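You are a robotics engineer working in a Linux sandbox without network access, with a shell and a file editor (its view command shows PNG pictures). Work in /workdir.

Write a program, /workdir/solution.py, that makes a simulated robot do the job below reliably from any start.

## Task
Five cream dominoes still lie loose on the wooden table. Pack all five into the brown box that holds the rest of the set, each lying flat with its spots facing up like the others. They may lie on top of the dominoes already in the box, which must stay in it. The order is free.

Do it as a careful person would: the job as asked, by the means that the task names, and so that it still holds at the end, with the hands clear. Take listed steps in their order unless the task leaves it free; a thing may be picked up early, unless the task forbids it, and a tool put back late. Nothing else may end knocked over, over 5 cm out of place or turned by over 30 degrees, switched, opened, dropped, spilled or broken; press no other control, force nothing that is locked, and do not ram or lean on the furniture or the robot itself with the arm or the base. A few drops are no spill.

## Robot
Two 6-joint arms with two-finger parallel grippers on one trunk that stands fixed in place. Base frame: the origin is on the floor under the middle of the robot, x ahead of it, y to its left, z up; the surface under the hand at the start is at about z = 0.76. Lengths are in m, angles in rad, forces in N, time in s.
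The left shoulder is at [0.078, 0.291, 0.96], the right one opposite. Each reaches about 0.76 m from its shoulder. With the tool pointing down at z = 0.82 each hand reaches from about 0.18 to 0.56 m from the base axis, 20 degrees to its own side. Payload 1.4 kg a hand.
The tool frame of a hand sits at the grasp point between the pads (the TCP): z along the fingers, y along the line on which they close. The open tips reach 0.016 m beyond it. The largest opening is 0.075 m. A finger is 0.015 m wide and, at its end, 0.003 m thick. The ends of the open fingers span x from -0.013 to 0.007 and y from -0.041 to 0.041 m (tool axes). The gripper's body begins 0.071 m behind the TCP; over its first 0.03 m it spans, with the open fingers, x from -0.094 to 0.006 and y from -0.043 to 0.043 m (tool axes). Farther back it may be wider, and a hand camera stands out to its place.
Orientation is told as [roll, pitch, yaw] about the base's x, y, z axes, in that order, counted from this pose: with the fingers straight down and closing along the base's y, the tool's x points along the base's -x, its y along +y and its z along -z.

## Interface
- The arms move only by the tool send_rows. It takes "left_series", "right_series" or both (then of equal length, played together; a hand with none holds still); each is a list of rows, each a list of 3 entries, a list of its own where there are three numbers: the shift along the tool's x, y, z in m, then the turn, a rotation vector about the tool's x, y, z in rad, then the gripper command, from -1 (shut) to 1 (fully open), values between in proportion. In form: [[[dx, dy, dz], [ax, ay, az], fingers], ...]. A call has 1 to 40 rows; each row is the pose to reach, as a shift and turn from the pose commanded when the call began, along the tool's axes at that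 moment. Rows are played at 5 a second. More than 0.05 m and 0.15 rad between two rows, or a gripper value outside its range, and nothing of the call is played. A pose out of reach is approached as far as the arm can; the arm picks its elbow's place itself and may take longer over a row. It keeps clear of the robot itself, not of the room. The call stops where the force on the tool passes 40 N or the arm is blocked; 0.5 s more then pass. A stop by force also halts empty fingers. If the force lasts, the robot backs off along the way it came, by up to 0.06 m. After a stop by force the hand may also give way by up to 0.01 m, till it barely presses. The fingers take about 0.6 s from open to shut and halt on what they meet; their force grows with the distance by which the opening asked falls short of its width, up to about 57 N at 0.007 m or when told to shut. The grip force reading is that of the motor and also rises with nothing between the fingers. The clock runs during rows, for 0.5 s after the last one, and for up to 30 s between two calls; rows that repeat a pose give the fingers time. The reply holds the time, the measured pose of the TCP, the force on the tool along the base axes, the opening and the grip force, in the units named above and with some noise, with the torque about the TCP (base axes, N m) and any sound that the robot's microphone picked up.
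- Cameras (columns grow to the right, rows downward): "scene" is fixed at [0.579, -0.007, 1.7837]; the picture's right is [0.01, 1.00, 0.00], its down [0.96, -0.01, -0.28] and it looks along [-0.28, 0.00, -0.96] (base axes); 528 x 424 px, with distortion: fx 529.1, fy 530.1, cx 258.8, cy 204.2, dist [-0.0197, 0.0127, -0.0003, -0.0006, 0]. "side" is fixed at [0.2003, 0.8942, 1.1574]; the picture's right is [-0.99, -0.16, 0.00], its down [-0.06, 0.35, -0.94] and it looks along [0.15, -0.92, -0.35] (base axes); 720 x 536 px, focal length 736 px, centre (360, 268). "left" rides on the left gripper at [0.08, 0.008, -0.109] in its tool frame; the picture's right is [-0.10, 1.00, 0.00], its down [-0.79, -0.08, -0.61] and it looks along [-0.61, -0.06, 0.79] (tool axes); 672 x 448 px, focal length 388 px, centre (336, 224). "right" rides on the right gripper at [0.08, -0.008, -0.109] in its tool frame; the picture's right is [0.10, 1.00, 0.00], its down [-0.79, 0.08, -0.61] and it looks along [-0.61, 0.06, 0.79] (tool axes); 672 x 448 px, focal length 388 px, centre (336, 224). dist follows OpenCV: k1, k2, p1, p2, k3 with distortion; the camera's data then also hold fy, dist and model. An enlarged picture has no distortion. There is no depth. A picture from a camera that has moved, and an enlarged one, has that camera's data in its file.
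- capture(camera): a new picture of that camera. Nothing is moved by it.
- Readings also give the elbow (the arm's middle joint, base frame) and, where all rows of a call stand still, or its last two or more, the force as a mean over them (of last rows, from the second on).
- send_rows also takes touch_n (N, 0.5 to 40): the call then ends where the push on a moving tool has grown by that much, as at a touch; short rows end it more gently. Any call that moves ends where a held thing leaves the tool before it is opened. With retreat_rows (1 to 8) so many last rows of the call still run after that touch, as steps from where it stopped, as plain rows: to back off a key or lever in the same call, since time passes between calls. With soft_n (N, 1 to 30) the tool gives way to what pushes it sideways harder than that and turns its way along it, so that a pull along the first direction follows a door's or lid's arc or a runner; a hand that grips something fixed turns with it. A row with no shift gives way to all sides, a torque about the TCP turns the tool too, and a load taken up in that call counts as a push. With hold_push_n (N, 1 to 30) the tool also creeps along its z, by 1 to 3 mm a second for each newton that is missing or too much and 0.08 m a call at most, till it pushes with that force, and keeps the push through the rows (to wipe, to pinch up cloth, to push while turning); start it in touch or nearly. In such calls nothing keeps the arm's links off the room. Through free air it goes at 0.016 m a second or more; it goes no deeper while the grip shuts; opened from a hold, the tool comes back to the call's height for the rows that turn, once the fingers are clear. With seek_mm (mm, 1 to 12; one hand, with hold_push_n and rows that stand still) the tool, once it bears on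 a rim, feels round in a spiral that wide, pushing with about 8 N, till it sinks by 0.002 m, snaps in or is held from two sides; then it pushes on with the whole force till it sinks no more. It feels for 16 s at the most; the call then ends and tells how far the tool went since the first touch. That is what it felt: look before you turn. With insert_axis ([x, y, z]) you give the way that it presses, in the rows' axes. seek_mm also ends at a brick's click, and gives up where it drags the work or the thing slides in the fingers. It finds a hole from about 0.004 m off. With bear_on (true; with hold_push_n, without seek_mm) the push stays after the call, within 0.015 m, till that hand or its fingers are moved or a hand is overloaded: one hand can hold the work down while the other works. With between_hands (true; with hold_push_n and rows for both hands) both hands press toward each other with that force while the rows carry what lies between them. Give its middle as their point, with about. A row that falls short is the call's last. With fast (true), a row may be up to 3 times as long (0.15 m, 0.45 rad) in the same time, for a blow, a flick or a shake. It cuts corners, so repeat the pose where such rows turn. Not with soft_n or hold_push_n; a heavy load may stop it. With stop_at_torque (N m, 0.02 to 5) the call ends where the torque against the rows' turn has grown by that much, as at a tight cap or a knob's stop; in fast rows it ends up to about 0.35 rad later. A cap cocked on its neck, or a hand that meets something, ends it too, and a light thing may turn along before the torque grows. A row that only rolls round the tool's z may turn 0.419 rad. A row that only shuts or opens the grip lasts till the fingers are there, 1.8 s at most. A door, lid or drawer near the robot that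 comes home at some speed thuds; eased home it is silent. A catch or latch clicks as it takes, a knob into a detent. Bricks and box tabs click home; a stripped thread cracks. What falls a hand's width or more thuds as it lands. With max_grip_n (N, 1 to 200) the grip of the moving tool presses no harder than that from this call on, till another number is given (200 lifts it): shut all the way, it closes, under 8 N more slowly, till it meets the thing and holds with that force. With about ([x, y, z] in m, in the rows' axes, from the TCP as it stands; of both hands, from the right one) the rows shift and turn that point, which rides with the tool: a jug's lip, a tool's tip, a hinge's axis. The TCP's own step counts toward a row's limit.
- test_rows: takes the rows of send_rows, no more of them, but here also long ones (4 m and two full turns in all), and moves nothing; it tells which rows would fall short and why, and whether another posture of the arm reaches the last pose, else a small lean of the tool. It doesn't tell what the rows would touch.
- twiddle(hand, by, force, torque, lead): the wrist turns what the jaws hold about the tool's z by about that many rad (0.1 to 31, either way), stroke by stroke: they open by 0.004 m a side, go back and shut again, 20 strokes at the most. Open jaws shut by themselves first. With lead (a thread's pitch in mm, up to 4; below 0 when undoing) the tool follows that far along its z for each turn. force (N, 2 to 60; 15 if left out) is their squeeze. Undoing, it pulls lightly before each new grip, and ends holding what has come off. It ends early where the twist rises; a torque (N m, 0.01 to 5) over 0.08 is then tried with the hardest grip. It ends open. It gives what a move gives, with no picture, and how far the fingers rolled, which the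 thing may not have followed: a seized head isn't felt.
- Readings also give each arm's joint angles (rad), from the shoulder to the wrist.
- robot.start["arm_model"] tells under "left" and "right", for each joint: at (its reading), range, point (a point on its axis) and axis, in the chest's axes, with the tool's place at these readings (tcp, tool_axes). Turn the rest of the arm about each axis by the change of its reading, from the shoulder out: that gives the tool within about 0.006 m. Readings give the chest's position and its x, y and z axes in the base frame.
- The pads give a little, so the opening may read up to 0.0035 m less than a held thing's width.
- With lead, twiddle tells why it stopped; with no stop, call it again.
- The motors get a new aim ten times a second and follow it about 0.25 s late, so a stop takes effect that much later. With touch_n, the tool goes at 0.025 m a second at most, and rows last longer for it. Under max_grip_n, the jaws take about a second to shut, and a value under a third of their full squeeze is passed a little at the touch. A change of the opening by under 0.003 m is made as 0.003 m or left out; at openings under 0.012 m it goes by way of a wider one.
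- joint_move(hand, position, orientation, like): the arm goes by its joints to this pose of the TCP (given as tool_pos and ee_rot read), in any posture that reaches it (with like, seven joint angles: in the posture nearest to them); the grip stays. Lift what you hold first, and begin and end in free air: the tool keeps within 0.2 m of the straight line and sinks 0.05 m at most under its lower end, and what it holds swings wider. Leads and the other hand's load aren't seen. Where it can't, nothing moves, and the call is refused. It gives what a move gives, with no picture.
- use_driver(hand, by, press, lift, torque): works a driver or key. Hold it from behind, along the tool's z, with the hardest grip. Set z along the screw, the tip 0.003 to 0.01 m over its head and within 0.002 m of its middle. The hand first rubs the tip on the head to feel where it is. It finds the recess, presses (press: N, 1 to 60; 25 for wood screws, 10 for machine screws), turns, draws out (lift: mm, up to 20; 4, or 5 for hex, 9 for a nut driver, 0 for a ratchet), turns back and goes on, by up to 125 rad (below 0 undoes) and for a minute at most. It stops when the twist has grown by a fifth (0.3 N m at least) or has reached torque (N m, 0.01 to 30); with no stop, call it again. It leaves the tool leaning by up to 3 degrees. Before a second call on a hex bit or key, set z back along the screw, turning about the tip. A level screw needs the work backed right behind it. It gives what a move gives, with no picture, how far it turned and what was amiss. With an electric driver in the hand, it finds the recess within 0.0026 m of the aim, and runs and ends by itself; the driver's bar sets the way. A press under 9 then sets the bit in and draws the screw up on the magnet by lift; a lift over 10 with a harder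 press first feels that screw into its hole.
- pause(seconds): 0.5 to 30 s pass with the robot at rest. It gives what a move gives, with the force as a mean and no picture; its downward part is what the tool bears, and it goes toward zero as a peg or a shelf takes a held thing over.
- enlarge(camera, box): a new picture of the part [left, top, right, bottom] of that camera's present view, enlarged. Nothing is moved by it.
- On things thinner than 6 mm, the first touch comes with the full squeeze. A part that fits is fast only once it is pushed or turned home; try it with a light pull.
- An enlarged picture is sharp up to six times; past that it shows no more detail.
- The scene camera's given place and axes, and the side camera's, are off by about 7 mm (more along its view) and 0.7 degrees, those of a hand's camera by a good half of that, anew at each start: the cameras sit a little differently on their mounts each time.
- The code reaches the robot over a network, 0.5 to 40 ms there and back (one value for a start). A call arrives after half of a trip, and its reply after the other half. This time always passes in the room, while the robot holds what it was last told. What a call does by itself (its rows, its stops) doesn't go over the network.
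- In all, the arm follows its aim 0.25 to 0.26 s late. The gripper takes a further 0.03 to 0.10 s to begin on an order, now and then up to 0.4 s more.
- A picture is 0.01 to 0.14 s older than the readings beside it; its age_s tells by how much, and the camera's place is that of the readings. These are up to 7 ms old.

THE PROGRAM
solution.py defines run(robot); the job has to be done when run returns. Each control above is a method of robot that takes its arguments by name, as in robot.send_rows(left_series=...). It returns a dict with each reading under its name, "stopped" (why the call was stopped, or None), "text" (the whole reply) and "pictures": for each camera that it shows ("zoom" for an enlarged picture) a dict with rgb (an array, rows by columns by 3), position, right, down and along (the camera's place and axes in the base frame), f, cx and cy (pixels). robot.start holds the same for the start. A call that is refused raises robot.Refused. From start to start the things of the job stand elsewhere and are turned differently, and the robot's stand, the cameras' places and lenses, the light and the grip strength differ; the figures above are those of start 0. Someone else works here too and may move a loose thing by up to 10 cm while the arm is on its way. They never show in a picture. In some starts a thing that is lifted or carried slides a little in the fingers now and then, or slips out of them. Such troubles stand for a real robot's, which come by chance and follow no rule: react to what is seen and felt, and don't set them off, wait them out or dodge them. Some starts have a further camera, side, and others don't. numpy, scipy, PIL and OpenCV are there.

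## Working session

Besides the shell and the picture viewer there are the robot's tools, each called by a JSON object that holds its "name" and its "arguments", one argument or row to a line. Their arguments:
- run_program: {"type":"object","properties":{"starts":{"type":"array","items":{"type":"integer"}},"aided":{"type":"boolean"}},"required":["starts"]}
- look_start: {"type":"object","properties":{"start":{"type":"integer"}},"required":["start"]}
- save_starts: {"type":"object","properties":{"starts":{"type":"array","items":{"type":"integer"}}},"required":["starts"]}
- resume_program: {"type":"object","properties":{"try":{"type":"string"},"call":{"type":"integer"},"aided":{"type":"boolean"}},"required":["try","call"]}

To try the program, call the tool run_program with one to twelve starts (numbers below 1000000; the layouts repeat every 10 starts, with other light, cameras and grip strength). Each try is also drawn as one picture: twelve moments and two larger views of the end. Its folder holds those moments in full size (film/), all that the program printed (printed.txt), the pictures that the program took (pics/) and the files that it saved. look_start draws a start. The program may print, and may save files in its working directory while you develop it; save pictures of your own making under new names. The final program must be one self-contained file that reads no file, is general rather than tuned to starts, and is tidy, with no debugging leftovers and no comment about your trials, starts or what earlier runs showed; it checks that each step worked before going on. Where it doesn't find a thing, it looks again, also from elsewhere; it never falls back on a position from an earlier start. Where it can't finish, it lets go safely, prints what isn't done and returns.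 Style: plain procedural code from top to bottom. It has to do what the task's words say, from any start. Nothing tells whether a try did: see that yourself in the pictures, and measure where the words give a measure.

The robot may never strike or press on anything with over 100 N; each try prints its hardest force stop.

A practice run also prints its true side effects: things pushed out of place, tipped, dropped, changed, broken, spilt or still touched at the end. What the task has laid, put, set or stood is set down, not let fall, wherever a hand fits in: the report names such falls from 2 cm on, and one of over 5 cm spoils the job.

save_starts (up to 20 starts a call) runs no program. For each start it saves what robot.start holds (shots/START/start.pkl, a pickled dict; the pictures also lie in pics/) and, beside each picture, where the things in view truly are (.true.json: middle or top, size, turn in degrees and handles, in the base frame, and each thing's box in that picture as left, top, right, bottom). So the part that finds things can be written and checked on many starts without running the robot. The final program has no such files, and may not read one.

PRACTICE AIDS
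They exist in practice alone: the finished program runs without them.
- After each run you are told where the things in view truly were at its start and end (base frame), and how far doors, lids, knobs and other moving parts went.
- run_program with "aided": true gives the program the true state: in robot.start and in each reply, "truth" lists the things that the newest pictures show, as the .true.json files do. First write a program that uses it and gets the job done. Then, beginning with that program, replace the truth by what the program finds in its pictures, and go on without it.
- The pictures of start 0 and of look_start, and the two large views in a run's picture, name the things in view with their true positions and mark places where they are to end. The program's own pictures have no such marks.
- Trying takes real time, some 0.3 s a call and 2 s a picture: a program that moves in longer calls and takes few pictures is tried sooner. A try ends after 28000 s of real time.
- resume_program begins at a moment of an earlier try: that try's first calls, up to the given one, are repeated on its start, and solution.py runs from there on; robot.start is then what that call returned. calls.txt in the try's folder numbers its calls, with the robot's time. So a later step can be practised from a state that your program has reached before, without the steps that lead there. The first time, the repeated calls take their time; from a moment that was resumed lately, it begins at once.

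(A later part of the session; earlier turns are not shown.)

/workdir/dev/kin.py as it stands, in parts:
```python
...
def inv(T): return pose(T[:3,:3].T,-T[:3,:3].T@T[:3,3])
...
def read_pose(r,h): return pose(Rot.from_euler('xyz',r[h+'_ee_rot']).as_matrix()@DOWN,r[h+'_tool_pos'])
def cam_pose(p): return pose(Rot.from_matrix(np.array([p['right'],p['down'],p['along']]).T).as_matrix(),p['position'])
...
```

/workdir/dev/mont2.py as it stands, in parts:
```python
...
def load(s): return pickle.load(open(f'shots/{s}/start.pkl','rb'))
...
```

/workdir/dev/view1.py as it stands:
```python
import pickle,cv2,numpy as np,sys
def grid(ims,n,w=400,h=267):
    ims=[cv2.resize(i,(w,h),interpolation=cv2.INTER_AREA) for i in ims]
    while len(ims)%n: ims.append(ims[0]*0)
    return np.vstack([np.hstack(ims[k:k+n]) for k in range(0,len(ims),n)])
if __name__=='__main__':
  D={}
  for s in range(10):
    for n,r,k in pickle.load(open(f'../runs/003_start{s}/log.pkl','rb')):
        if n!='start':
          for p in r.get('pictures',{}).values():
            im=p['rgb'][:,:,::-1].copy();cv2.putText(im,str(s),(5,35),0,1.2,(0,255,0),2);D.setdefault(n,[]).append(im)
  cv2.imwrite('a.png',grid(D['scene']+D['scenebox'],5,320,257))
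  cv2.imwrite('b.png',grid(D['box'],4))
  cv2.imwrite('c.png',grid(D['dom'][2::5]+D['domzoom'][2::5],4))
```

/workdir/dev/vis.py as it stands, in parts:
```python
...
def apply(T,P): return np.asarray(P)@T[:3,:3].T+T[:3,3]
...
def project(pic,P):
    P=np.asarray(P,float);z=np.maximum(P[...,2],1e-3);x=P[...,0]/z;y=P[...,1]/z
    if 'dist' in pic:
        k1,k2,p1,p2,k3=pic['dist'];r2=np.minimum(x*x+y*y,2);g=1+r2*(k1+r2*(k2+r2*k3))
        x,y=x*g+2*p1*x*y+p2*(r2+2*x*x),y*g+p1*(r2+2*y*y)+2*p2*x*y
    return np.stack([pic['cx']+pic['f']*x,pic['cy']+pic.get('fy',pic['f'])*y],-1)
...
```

View /workdir/dev/a.png

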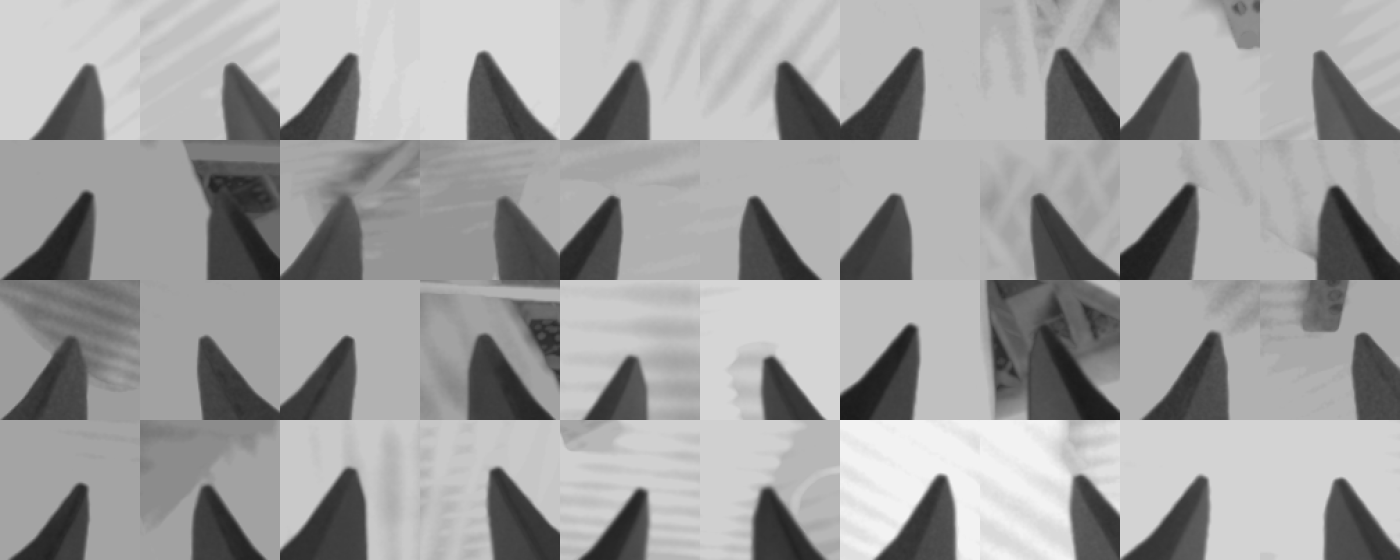

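```bash
cd /workdir/dev; cat > t12.py <<'E'
from vis import *
from view1 import grid
np.set_printoptions(precision=1,suppress=True,linewidth=200)
def apex(warm,u,v):
    win=warm[v-45:v+60,u-50:u+51]
    lo,hi=np.percentile(win[-25:],10),np.percentile(win,60)
    lab,n=ndi.label(win<(lo+hi)/2)
    ids=lab[-1][lab[-1]>0]
    if not len(ids) or hi<lo+25: return None
    m=lab==np.bincount(ids).argmax();w=m.sum(1);top=np.argmax(w>=3)
    if not 6<=top<80 or not 6<=w[top+6]<=18 or not 14<=w[top+22]<=40: return None
    xs=np.nonzero(m[top+2:top+7])[1].mean();x=int(round(xs))
    ground=win[top-6:top-2,max(x-6,0):x+7]
    if ground.min()<lo+0.75*(ground.max()-lo): return None
    col=win[top-3:top+5,x-1:x+2].mean(1)
    return u-50+xs+0.5,v-45+top-3+np.clip((col-col[-1])/(col[0]-col[-1]),0,1).sum()
ims=[]
for s in range(10):
    st=pickle.load(open(f'../shots/{s}/start.pkl','rb'))
    L=pickle.load(open(f'../runs/003_start{s}/log.pkl','rb'))
    for h in('left','right'):
        mount=inv(read_pose(st,h))@cam_pose(st['pictures'][h])
        pics=[st['pictures'][h]]+[r['pictures'][h] for n,r,k in L if n in('dom','box') and k['h']==h]
        out=[];warm=-255
        for k,p in enumerate(pics):
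            rgb=cv2.GaussianBlur(p['rgb'].astype(np.float32),(0,0),0.7);w1=rgb[...,0]-0.5*rgb[...,2];warm=np.maximum(warm,w1)
            UV=[project(p,apply(inv(mount),[0.0065,side*0.039,0.0145])).astype(int) for side in(-1,1)]
            for w in (warm,):
              t=[apex(w,*uv) for uv in UV]
              if k==2:
                for u,v in UV: ims.append(np.clip(w[v-40:v+60,u-50:u+51]*1.5,0,255).astype(np.uint8))
              if None in t: out.append('-');continue
              ray=np.c_[(np.array(t)-[p['cx'],p['cy']])/p['f'],[1,1]]@mount[:3,:3].T
              ab=np.linalg.lstsq(np.c_[-ray[0],ray[1]],[0,0.0781,0],rcond=None)
              out.append(str(((ray*ab[0][:,None]).mean(0)+mount[:3,3])*1000)+'%.1f'%(1000*ab[1][0]**.5))
        print(s,h,*out)
cv2.imwrite('a.png',grid(ims,10,140,140))
E
python3 t12.py
```

```text
0 left - - [ 5.6  5.3 11.3]0.2 [ 5.6  5.3 11.3]0.2 [ 5.6  5.3 11.3]0.2
0 right - [ 5.7 -0.7 18. ]0.4 [ 5.8 -0.7 18. ]0.4 [ 5.8 -0.8 17.9]0.4
1 left - [8.5 2.7 8.4]0.3 [8.4 2.6 8.5]0.3 [8.4 2.6 8.5]0.3
1 right [10.9  2.  11.8]0.1 - [11.   2.  11.5]0.0 [10.7  1.9 11.9]0.0 [10.8  1.9 11.8]0.0
2 left - - - - [ 7.3 -2.  16.3]0.5
2 right - - - [ 7.6  4.1 16.2]0.3
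3 left - - [10.9  1.7  6.6]0.2 [10.8  1.7  6.7]0.1 [10.8  1.7  6.7]0.1
3 right - [ 6.8 -4.4 13.5]0.4 [ 6.9 -4.4 13.5]0.4 [ 6.9 -4.4 13.5]0.4
4 left - - [ 9.1 -3.2 12. ]0.3
4 right - - - - [10.7  0.2 13.2]0.5
5 left - [ 1.5  1.1 22.6]0.7 [ 5.7 -0.5 16.2]0.1 [ 5.7 -0.5 16.2]0.1 [ 5.7 -0.5 16.2]0.1
5 right - - - [ 6.3 -1.2 15.2]0.4
6 left - - [ 2.5  0.  11.4]0.0 [ 2.5  0.  11.4]0.0
6 right - - - [ 7.7 -0.8 19.1]0.0 [ 7.7 -0.8 19. ]0.0
7 left - - - - [ 9.1  7.5 11.1]0.6
7 right - - [ 1.9  1.7 18.6]0.6 [ 1.8  1.6 18.7]0.6
8 left - - - -
8 right - - [ 1.1  1.8 18. ]0.1 [ 1.1  1.8 17.9]0.0 [ 1.   1.8 18. ]0.0
9 left - [ 5.6  8.3 15.5]0.1 [ 5.6  8.3 15.5]0.1
9 right [ 6.8  2.9 14.1]0.2 [ 6.9  2.9 14.1]0.2 [ 6.9  2.9 14.1]0.2 [ 6.9  2.9 14.1]0.2 [ 6.8  2.9 14.2]0.2
```

```bash
mkdir -p /workdir/dev/src; cd /workdir/dev/src; cat > a_base.py <<'E'
"""Pack five loose dominoes, flat and spots up, into the box that holds the rest of the set.

Each round surveys the table with the scene camera, plans one grasp together with one place on
the top layer in the box, and steers both by the hand camera. The spots of a domino give its pose
exactly, and so they show how far the true hand is from where its motors read it.

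Poses are 4 x 4 matrices in the base frame. A domino's frame sits in the middle of its upper
face, with x along its length. A domino is named by its two spot counts.
"""
import itertools
import math

import cv2
import numpy as np
from scipy import ndimage
from scipy.optimize import least_squares
from scipy.spatial import cKDTree
from scipy.spatial.transform import Rotation

# The things of the job.
TO_PACK = 5
TABLE = 0.76
LENGTH, WIDTH, THICK = 0.05, 0.025, 0.01
SPOT_STEP = 0.00685
BOX_INSIDE = np.array([0.146, 0.081])
BOX_WALL = 0.009
LAYER = TABLE + 0.024
RIM = TABLE + 0.034

# The arms. Joints are counted as turn, shoulder, elbow bend, wrist, roll and twist.
DOWN = np.diag([-1.0, 1.0, -1.0])
SHOULDER_OUT, UPPER_ARM, FOREARM, WRIST_LINK = 0.02, 0.264, 0.2522, 0.074
ELBOW_KINK = 0.2402
WRIST = np.array([-0.044, 0.0, -0.1662])
LOWEST = np.array([-2.0, -1.0, 0.36, -1.45, -1.2, -1.95])
HIGHEST = np.array([2.0, 1.9, 2.6, 1.45, 1.2, 1.95])
FRICTION = np.array([0.003, 0.009, 0.007, 0.004, 0.004, 0.004])
NO_ERROR = np.zeros(6)

# The grippers.
FULL_OPENING = 0.075
TIP = np.array([0.0065, 0.0, 0.016])
TIP_AS_SEEN = np.array([0.0065, 0.0, 0.0145])
TIP_GAP = 0.002
GRIP_FORCE = 35
HOVER = 0.08
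CARRY = RIM + 0.015


class Setback(Exception):
    """A step did not work out, and the round has to be begun anew."""


# ---------------------------------------------------------------- geometry

def rot(vector):
    return cv2.Rodrigues(np.array(vector, float))[0]


def rotvec(matrix):
    return Rotation.from_matrix(matrix).as_rotvec()


def pose(axes, point):
    result = np.eye(4)
    result[:3, :3], result[:3, 3] = axes, point
    return result


def level_pose(x, y, z, yaw=0.0):
    return pose(rot([0, 0, yaw]), [x, y, z])


def inv(frame):
    return pose(frame[:3, :3].T, -frame[:3, :3].T @ frame[:3, 3])


def apply(frame, points):
    return np.asarray(points) @ frame[:3, :3].T + frame[:3, 3]


def on_plane(points):
    points = np.asarray(points)
    return np.concatenate([points, np.zeros(points.shape[:-1] + (1,))], -1)


def yaw_of(frame):
    return math.atan2(frame[1, 0], frame[0, 0])


def tilt_of(frame):
    return math.acos(min(frame[2, 2], 1.0))


def apart(a, b):
    """Horizontal distance between two poses."""
    return math.hypot(*(a[:2, 3] - b[:2, 3]))


def angle_between(a, b):
    return np.linalg.norm(rotvec(a[:3, :3].T @ b[:3, :3]))


def turned_like(frame, model):
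    """The pose of a domino or the box, end for end if that is nearer to the model."""
    return frame if frame[:3, 0] @ model[:3, 0] >= 0 else frame @ np.diag([-1.0, -1.0, 1.0, 1.0])


def corners(domino):
    return apply(domino, list(itertools.product((-LENGTH / 2, LENGTH / 2), (-WIDTH / 2, WIDTH / 2), (-THICK, 0))))


# ---------------------------------------------------------------- arm model

def hand_axes(turn, lean, roll, twist):
    return rot([0, 0, turn]) @ rot([0, lean, 0]) @ rot([roll, 0, 0]) @ rot([0, 0, twist]) @ DOWN


def hand_angles(turn, axes):
    m = rot([0, 0, -turn]) @ axes @ DOWN
    return np.array([math.atan2(m[0, 2], m[2, 2]), -math.asin(np.clip(m[1, 2], -1, 1)), math.atan2(m[1, 0], m[1, 1])])


def arm_span(q):
    """How far out and up the forearm's end is from the shoulder."""
    return (UPPER_ARM * math.sin(q[1]) + FOREARM * math.sin(q[1] + q[2]),
            UPPER_ARM * math.cos(q[1]) + FOREARM * math.cos(q[1] + q[2]))


def tool_pose(arm, q, error=NO_ERROR):
    """The tool's pose at joint angles q: as it reads or, given the arm's error, as it truly is.

    An error is a shift of the TCP followed by offsets of the hand's lean, roll and twist.
    """
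    angles = np.array([q[1] + q[2] + q[3] + ELBOW_KINK - math.pi, q[4], q[5]])
    out, up = arm_span(q)
    out += SHOULDER_OUT - WRIST_LINK * math.sin(angles[0])
    wrist = arm["base"] + [out * math.cos(q[0]), out * math.sin(q[0]), up - WRIST_LINK * math.cos(angles[0])]
    return pose(hand_axes(q[0], *angles + error[3:]), wrist - hand_axes(q[0], *angles) @ WRIST + error[:3])


def joints_for(arm, tool, error=NO_ERROR):
    """The inverse of tool_pose. A pose out of reach gives a straight elbow."""
    tcp, axes = tool[:3, 3] - error[:3] - arm["base"], tool[:3, :3]
    for _ in range(4 if error.any() else 1):
        wrist = tcp + axes @ WRIST
        turn = math.atan2(wrist[1], wrist[0])
        lean, roll, twist = hand_angles(turn, tool[:3, :3]) - error[3:]
        axes = hand_axes(turn, lean, roll, twist)
    out = math.hypot(wrist[0], wrist[1]) - SHOULDER_OUT + WRIST_LINK * math.sin(lean)
    up = wrist[2] + WRIST_LINK * math.cos(lean)
    bend = math.acos(np.clip((out ** 2 + up ** 2 - UPPER_ARM ** 2 - FOREARM ** 2) / (2 * UPPER_ARM * FOREARM), -1, 1))
    shoulder = math.atan2(out, up) - math.atan2(FOREARM * math.sin(bend), UPPER_ARM + FOREARM * math.cos(bend))
    return np.array([turn, shoulder, bend, lean + math.pi - ELBOW_KINK - shoulder - bend, roll, twist])


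def raised(q, height):
    """Joint angles that lift the tool by swinging the shoulder, with its axes and the elbow kept."""
    out, up = arm_span(q)
    swing = math.asin(np.clip((up + height) / math.hypot(out, up), -1, 1)) - math.atan2(up, out)
    return q + swing * np.array([0, -1, 0, 1, 0, 0])


def error_near(arm, place):
    """The arm's error as it was last seen nearest to this place."""
    return min(arm["errors"], key=lambda entry: apart(entry[0], place), default=(None, NO_ERROR))[1]


def true_pose(arm):
    return tool_pose(arm, arm["q"], error_near(arm, arm["read"]))


def true_joints(arm, tool):
    """Joint angles that bring the true hand to this pose."""
    return joints_for(arm, tool, error_near(arm, tool))


def note_true_pose(arm, tool):
    """Keep what a picture has shown of the true hand as the arm's error hereabouts."""
    turn, read = arm["q"][0], arm["read"]
    error = np.r_[tool[:3, 3] - read[:3, 3], hand_angles(turn, tool[:3, :3]) - hand_angles(turn, read[:3, :3])]
    arm["errors"] = [entry for entry in arm["errors"] if apart(entry[0], tool) > 0.06] + [(tool, error)]


# ---------------------------------------------------------------- moving

def take_readings(arm, reply):
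    hand = arm["hand"]
    axes = Rotation.from_euler("xyz", reply[hand + "_ee_rot"]).as_matrix() @ DOWN
    arm["read"] = pose(axes, reply[hand + "_tool_pos"])
    arm["q"] = joints_for(arm, arm["read"])
    arm["width"] = reply[hand + "_grip_width"]


def make_arm(robot, hand):
    start = robot.start
    points = np.array(start["arm_model"][hand]["point"]) @ np.array(start["chest axes"]) + start["chest position"]
    arm = {"robot": robot, "hand": hand, "side": 1 if hand == "left" else -1, "errors": [], "parked": False,
           "base": np.r_[points[0, :2], points[1, 2]], "opening": FULL_OPENING,
           "lead_up": FRICTION, "lead_down": -FRICTION}
    take_readings(arm, start)
    arm["aim"] = arm["q"]
    arm["mount"] = inv(arm["read"]) @ camera_pose(start["pictures"][hand])
    return arm


def send(arm, aims):
    """Play joint aims as rows, with more rows put in where a step would be too long for one."""
    origin = inv(tool_pose(arm, arm["aim"]))
    fingers = 2 * arm["opening"] / FULL_OPENING - 1
    rows = []
    for a, b in zip([arm["aim"], *aims], aims):
        step = inv(tool_pose(arm, a)) @ tool_pose(arm, b)
        parts = 1 + int(max(np.linalg.norm(step[:3, 3]) / 0.047, np.linalg.norm(rotvec(step[:3, :3])) / 0.135))
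        for k in range(1, parts + 1):
            row = origin @ tool_pose(arm, a + (b - a) * k / parts)
            rows.append([row[:3, 3].tolist(), rotvec(row[:3, :3]).tolist(), fingers])
    reply = arm["robot"].send_rows(**{arm["hand"] + "_series": rows}, max_grip_n=GRIP_FORCE)
    take_readings(arm, reply)
    arm["parked"] = False
    arm["aim"] = arm["q"] if reply["stopped"] else aims[-1]
    if reply["stopped"]:
        raise Setback(f"the {arm['hand']} arm stopped: {reply['stopped']}")


def follow(arm, path):
    """Move along joint angles, aiming ahead of each joint by what its friction last held it back."""
    start = last = arm["q"]
    lead = wanted = arm["aim"] - start
    way, aims = np.zeros(6), []
    for q in path:
        moves = np.abs(q - last) > 0.0008
        way, last = np.where(moves, np.sign(q - last), way), np.where(moves, q, last)
        wanted = np.where(way > 0, np.maximum(wanted, 0.85 * arm["lead_up"]), wanted)
        wanted = np.where(way < 0, np.minimum(wanted, 0.85 * arm["lead_down"]), wanted)
        lead = np.clip(0.3 * lead + 0.7 * wanted, -0.04, 0.04)
        aims.append(last + lead)
    send(arm, aims + [last + np.clip(wanted, -0.04, 0.04)])
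    lag, moved = np.clip(arm["aim"] - arm["q"], -0.03, 0.03), np.abs(arm["q"] - start) > 0.002
    arm["lead_up"] = np.where(moved & (way > 0), lag, arm["lead_up"])
    arm["lead_down"] = np.where(moved & (way < 0), lag, arm["lead_down"])


def way_between(arm, start, goal, count):
    """Joint angles from start to goal along which the tool's height changes evenly."""
    heights = np.linspace(tool_pose(arm, start)[2, 3], tool_pose(arm, goal)[2, 3], count)
    return np.array([raised(q, z - tool_pose(arm, q)[2, 3]) for q, z in zip(np.linspace(start, goal, count), heights)])


def glide(arm, goal, speed=0.035):
    """Move smoothly to joint angles, and slowly where the elbow is nearly straight."""
    way = way_between(arm, arm["q"], goal, 25)
    tools = [tool_pose(arm, q) for q in way]
    clock = np.cumsum([0] + [
        max(np.linalg.norm(b[:3, 3] - a[:3, 3]) / speed, angle_between(a, b) / 0.11,
            abs(q[2] - p[2]) / np.clip(0.25 * q[2] ** 2, 0.02, 0.15), 1e-6)
        for a, b, p, q in zip(tools, tools[1:], way, way[1:])])
    for span in itertools.pairwise(np.linspace(0, clock[-1], int(clock[-1] / 22) + 2)):
        count = int(1.5 * (span[1] - span[0])) + 2
        share = np.arange(1, count + 1) / count
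        times = span[0] + (span[1] - span[0]) * share ** 2 * (3 - 2 * share)
        follow(arm, np.array([np.interp(times, clock, joint) for joint in way.T]).T)


def settle(arm, goal, slack=0.0007):
    """Work against the joints' friction until the readings show these joint angles."""
    tool = tool_pose(arm, goal)
    for _ in range(5):
        miss = tool[:3, 3] - arm["read"][:3, 3]
        if abs(miss[2]) < slack and math.hypot(*miss[:2]) < 1.6 * slack and angle_between(tool, arm["read"]) < 15 * slack:
            return
        follow(arm, [goal])


def set_fingers(arm, opening):
    arm["opening"] = min(opening, FULL_OPENING)
    send(arm, [arm["aim"]] * (6 if opening == 0 else 3))


def rise(arm, height):
    """Bring the true TCP up to this height if it is below."""
    missing = height - true_pose(arm)[2, 3]
    if missing > 0.002:
        glide(arm, raised(arm["q"], missing), 0.02)


def park(arm):
    """Take the arm out of the scene camera's view, and renew its aim there."""
    if arm["parked"]:
        return
    rise(arm, RIM + HOVER)
    rest = pose(hand_axes(1.2 * arm["side"], 0, 0, 0), arm["base"] + [0.08, 0.21 * arm["side"], 0.04])
    arm["opening"] = FULL_OPENING
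    glide(arm, joints_for(arm, rest), 0.045)
    try:
        take_readings(arm, arm["robot"].joint_move(
            hand=arm["hand"], position=rest[:3, 3].tolist(), orientation=[0, 0, 1.2 * arm["side"]]))
        arm["aim"] = joints_for(arm, rest)
    except arm["robot"].Refused:
        pass
    arm["parked"] = True
E
cat > b_vision.py <<'E'


# ---------------------------------------------------------------- reading spots

PIXEL = 0.0004
SITES = np.array([[half * LENGTH / 4 + i * SPOT_STEP, j * SPOT_STEP]
                  for half in (-1, 1) for i in (-1, 0, 1) for j in (-1, 0, 1)])
BARE = np.array([[side * x, y] for side in (-1, 1) for x in (0.0018, 0.009, 0.016, 0.0232)
                 for y in (-0.0106, -0.0034, 0.0034, 0.0106)])


def camera_pose(picture):
    axes = np.array([picture["right"], picture["down"], picture["along"]]).T
    return pose(Rotation.from_matrix(axes).as_matrix(), picture["position"])


def project(picture, points):
    """Pixels of points that are given in the camera's frame."""
    depth = np.maximum(points[..., 2], 1e-3)
    x, y = points[..., 0] / depth, points[..., 1] / depth
    k1, k2, p1, p2, k3 = picture.get("dist", np.zeros(5))
    r2 = np.minimum(x * x + y * y, 2)
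    gain = 1 + r2 * (k1 + r2 * (k2 + r2 * k3))
    x, y = x * gain + 2 * p1 * x * y + p2 * (r2 + 2 * x * x), y * gain + p1 * (r2 + 2 * y * y) + 2 * p2 * x * y
    return np.stack([picture["cx"] + picture["f"] * x, picture["cy"] + picture.get("fy", picture["f"]) * y], -1)


def top_view(picture, plane, half, pixel=PIXEL):
    """The picture redrawn as seen square on to a plane, which is given in the camera's frame."""
    line = np.arange(-int(half / pixel), int(half / pixel) + 1) * pixel
    uv = project(picture, apply(plane, on_plane(np.stack(np.meshgrid(line, line), -1)))).astype(np.float32) - 0.5
    return cv2.remap(picture["rgb"].astype(np.float32), uv[..., 0], uv[..., 1], cv2.INTER_LINEAR)


def sample(view, points):
    middle = (len(view) - 1) / 2
    return ndimage.map_coordinates(view, [points[..., 1] / PIXEL + middle, points[..., 0] / PIXEL + middle], order=1)


def blur(view, sigma):
    return cv2.GaussianBlur(view, (0, 0), sigma)


def redness(view):
    return (view[..., 0] - view[..., 1]) / (view[..., 0] + view[..., 1] + 1)


def find_spots(view):
    """Middles and contrasts of the round dark spots on cream ground in a top view."""
    grey = view.mean(2)
    soft = np.log(blur(grey, 1.3) + 5)
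    ring = 0.0035 * np.array([[math.cos(a), math.sin(a)] for a in np.arange(16) * math.pi / 8])
    around = np.min([np.roll(soft, np.round(step / PIXEL).astype(int), (0, 1)) for step in ring], 0)
    depth = blur(around - soft, 1.0)
    rows, columns = np.nonzero((depth > 0.02) & (depth == cv2.dilate(depth, np.ones((11, 11)))) & (around > math.log(55)))
    spots = (np.stack([columns, rows], 1) - (len(view) - 1) / 2) * PIXEL
    spots = spots[sample(blur(redness(view), 1.5), spots[:, None] + ring).mean(1) < 0.085]
    disc = np.array(list(itertools.product(range(-8, 9), repeat=2))) * PIXEL
    disc = disc[np.hypot(*disc.T) < 0.0033]
    core = np.hypot(*disc.T) < 0.0014
    ring_to_disc = np.c_[np.ones(len(disc)), disc] @ np.linalg.pinv(np.c_[np.ones(len(ring)), ring])
    for _ in range(4):
        ground = sample(grey, spots[:, None] + ring) @ ring_to_disc.T
        dark = 1 - sample(grey, spots[:, None] + disc) / np.maximum(ground, 1)
        contrast = np.maximum(dark[:, core].mean(1), 1e-3)
        weight = np.clip((dark / contrast[:, None] - 0.25) * 2, 0, 1) + 1e-6
        spots = spots + weight @ disc / weight.sum(1)[:, None]
    radius = np.sqrt(weight.sum(1) / math.pi) * PIXEL
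    spread = np.sqrt(2 * (weight @ (disc ** 2).sum(1)) / weight.sum(1))
    good = (radius > 0.0016) & (radius < 0.0031) & (spread < 1.1 * radius) & (contrast > 0.025)
    return spots[good], contrast[good]


def fit_lattice(tree, guess):
    """Fit a face's lattice of sites to the spots: its affine map, the sites hit and their spots."""
    sites, lattice = np.c_[SITES, np.ones(len(SITES))], guess
    for tolerance in (0.0022, 0.0022, 0.001):
        gap, nearest = tree.query(sites @ lattice)
        hit = gap < tolerance
        if hit.sum() < 3:
            return None
        used = sites[hit]
        lattice = guess + np.linalg.solve(used.T @ used + np.diag([4e-6, 4e-6, 0]),
                                          used.T @ (tree.data[nearest[hit]] - used @ guess))
    return lattice, hit, nearest[hit]


def read_faces(picture, plane, half):
    """The spotted faces that lie near a plane, which is given in the camera's frame."""
    view = top_view(picture, plane, half)
    spots, contrast = find_spots(view)
    if len(spots) < 3:
        return []
    tree, bright, found = cKDTree(spots), blur(view[..., 1:].mean(2), 1.0), []
    for (i, j), quarter in itertools.product(tree.query_pairs(0.0235), range(4)):
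        # Any half with two spots or more has a pair in opposite corners.
        along = complex(*spots[j] - spots[i]) * 1j ** quarter / (2 * SPOT_STEP * (1 + 1j))
        if abs(along) < 0.8:
            continue
        axes = np.array([[along.real, along.imag], [-along.imag, along.real]])
        fit = fit_lattice(tree, np.vstack([axes, (spots[i] + spots[j]) / 2 + axes[0] * LENGTH / 4]))
        if fit is None:
            continue
        lattice, hit, used = fit
        inside = (np.abs((spots - lattice[2]) @ np.linalg.inv(lattice[:2])) < [0.024, 0.0115]).all(1)
        stray = contrast[inside].sum() - contrast[used].sum()
        ground = sample(bright, BARE @ lattice[:2] + lattice[2])
        stain = np.clip(0.88 - ground / (np.percentile(ground, 75) + 1), 0, 0.4).sum()
        long, short = np.linalg.svd(lattice[:2], compute_uv=False)
        strength = np.median(contrast[used])
        if stray < 0.5 * strength and stain < 2.5 and long < 1.25 * short and (len(used) >= 5 or strength > 0.2):
            found.append((len(used) - 3 * stain, lattice, hit, used))
    faces, taken = [], set()
    for score, lattice, hit, used in sorted(found, key=lambda entry: -entry[0]):
        if score > 1.5 and taken.isdisjoint(used):
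            taken.update(used)
            halves = hit.reshape(2, 9)
            yaw = math.atan2(lattice[0, 1] - lattice[1, 0], lattice[0, 0] + lattice[1, 1])
            faces.append({"name": tuple(sorted(halves.sum(1).tolist(), reverse=True)),
                          "whole": (halves == halves[:, ::-1]).all(),
                          "sites": SITES[hit] @ [1, 1j], "rays": apply(plane, on_plane(spots[used])),
                          "pose": plane @ level_pose(*lattice[2], 0, yaw)})
    return faces


def fit_faces(faces, plane):
    """Poses in the camera's frame of faces that are parallel to each other, and how ill each fits."""
    def place(face, axes):
        rays = face["rays"] @ axes
        seen, sites = (rays[:, 0] + 1j * rays[:, 1]) / -rays[:, 2], face["sites"]
        scale = np.vdot(sites - sites.mean(), seen) / np.vdot(sites - sites.mean(), sites)
        middle = (seen - scale * sites).mean()
        return scale, middle, (seen - scale * sites - middle) / abs(scale)

    def misfit(tilt):
        rest = np.concatenate([place(face, plane[:3, :3] @ rot([*tilt, 0]))[2] for face in faces]) / 0.0001
        return np.r_[rest.real, rest.imag, tilt / 0.2]

    axes = plane[:3, :3] @ rot([*least_squares(misfit, np.zeros(2), loss="cauchy").x, 0])
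    poses, misfits = [], []
    for face in faces:
        scale, middle, rest = place(face, axes)
        poses.append(pose(axes @ rot([0, 0, np.angle(scale)]), axes @ [middle.real, middle.imag, -1] / abs(scale)))
        misfits.append(np.sqrt(np.mean(np.abs(rest) ** 2)))
    return poses, misfits


# ---------------------------------------------------------------- the hand camera's mount

def hand_picture(arm):
    return arm["robot"].capture(camera=arm["hand"])["pictures"][arm["hand"]]


def fingertip_pixel(warmth, column, row):
    """The apex of a finger's dark outline near this pixel, if it stands against even ground."""
    window = warmth[row - 45:row + 60, column - 50:column + 51]
    dark, light = np.percentile(window[-25:], 10), np.percentile(window, 60)
    labels = ndimage.label(window < (dark + light) / 2)[0]
    if light < dark + 25 or not labels[-1].any():
        return None
    finger = labels == np.bincount(labels[-1][labels[-1] > 0]).argmax()
    widths = finger.sum(1)
    top = np.argmax(widths >= 3)
    if not (6 <= top < 80 and 6 <= widths[top + 6] <= 18 and 14 <= widths[top + 22] <= 40):
        return None
    middle = np.nonzero(finger[top + 2:top + 7])[1].mean()
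    x = round(middle)
    ground = window[top - 6:top - 2, max(x - 6, 0):x + 7]
    if ground.min() < dark + 0.7 * (ground.max() - dark):
        return None
    edge = window[top - 3:top + 5, x - 1:x + 2].mean(1)
    above = np.clip((edge - edge[-1]) / (edge[0] - edge[-1]), 0, 1).sum()
    return column - 50 + middle + 0.5, row - 45 + top - 3 + above


def calibrate_mount(arm):
    """Find where the hand camera truly sits, from the open fingertips seen against the table."""
    mount, warmth, shifts = arm["mount"], -np.inf, []
    spread = np.array([0, FULL_OPENING + 0.003, 0])
    for reach, turn in ((0.3, -0.1), (0.33, 0.1), (0.38, 0), (0.28, 0.25), (0.42, 0.15), (0.42, -0.15), (0.26, 0)):
        turn *= arm["side"]
        spot = arm["base"] + [reach * math.cos(turn), reach * math.sin(turn), -0.04]
        glide(arm, joints_for(arm, pose(hand_axes(turn, 0, 0, 0), spot)), 0.045)
        picture = hand_picture(arm)
        colours = blur(picture["rgb"].astype(np.float32), 0.7)
        warmth = np.maximum(warmth, colours[..., 0] - 0.5 * colours[..., 2])
        expected = project(picture, apply(inv(mount), [TIP_AS_SEEN - spread / 2, TIP_AS_SEEN + spread / 2]))
        tips = [fingertip_pixel(warmth, *pixel) for pixel in expected.astype(int)]
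        if None in tips:
            continue
        rays = np.c_[(np.array(tips) - [picture["cx"], picture["cy"]]) / picture["f"], [1, 1]] @ mount[:3, :3].T
        depths = np.linalg.lstsq(np.c_[-rays[0], rays[1]], spread, rcond=None)[0]
        shifts.append(TIP_AS_SEEN - mount[:3, 3] - depths @ rays / 2)
        if len(shifts) > 1 and np.linalg.norm(shifts[-1] - shifts[-2]) < 0.0007:
            break
    if shifts and np.linalg.norm(shifts[-1]) < 0.02:
        arm["mount"] = pose(mount[:3, :3], mount[:3, 3] + shifts[-1])
E
python3 --version
cat > ../t13.py <<'E'
import pickle,json,glob,sys
exec(open('src/a_base.py').read());exec(open('src/b_vision.py').read())
from view1 import grid
ims=[]
def patches(picture,centre,half,pixel=0.002):
    view=top_view(picture,inv(camera_pose(picture))@level_pose(*centre,TABLE+THICK),half,pixel)
    red=blur(redness(view),0.7)
    light=np.log(blur(view[...,1:].mean(2),0.7)+10)
    disc=cv2.getStructuringElement(cv2.MORPH_ELLIPSE,(25,25))
    light=cv2.morphologyEx(light,cv2.MORPH_CLOSE,np.ones((5,5)))
    hat=cv2.morphologyEx(light,cv2.MORPH_TOPHAT,disc)
    return view,red,hat
for s in (1,3,5,7,8,9):
    L=pickle.load(open(f'../runs/003_start{s}/log.pkl','rb'))
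    p=[r for n,r,k in L if n=='scene'][0]['pictures']['scene']
    view,red,hat=patches(p,(0.45,0),0.65)
    im=np.stack([np.clip(red*1200,0,255),np.clip(hat*400,0,255),((hat>0.2)&(red<0.07))*255],-1).astype(np.uint8)
    ims.append(im[:,170:500].transpose(1,0,2))
cv2.imwrite('a.png',grid(ims,2,651,330))
E
cd ..; python3 t13.py
```

```text
Python 3.13.15
```

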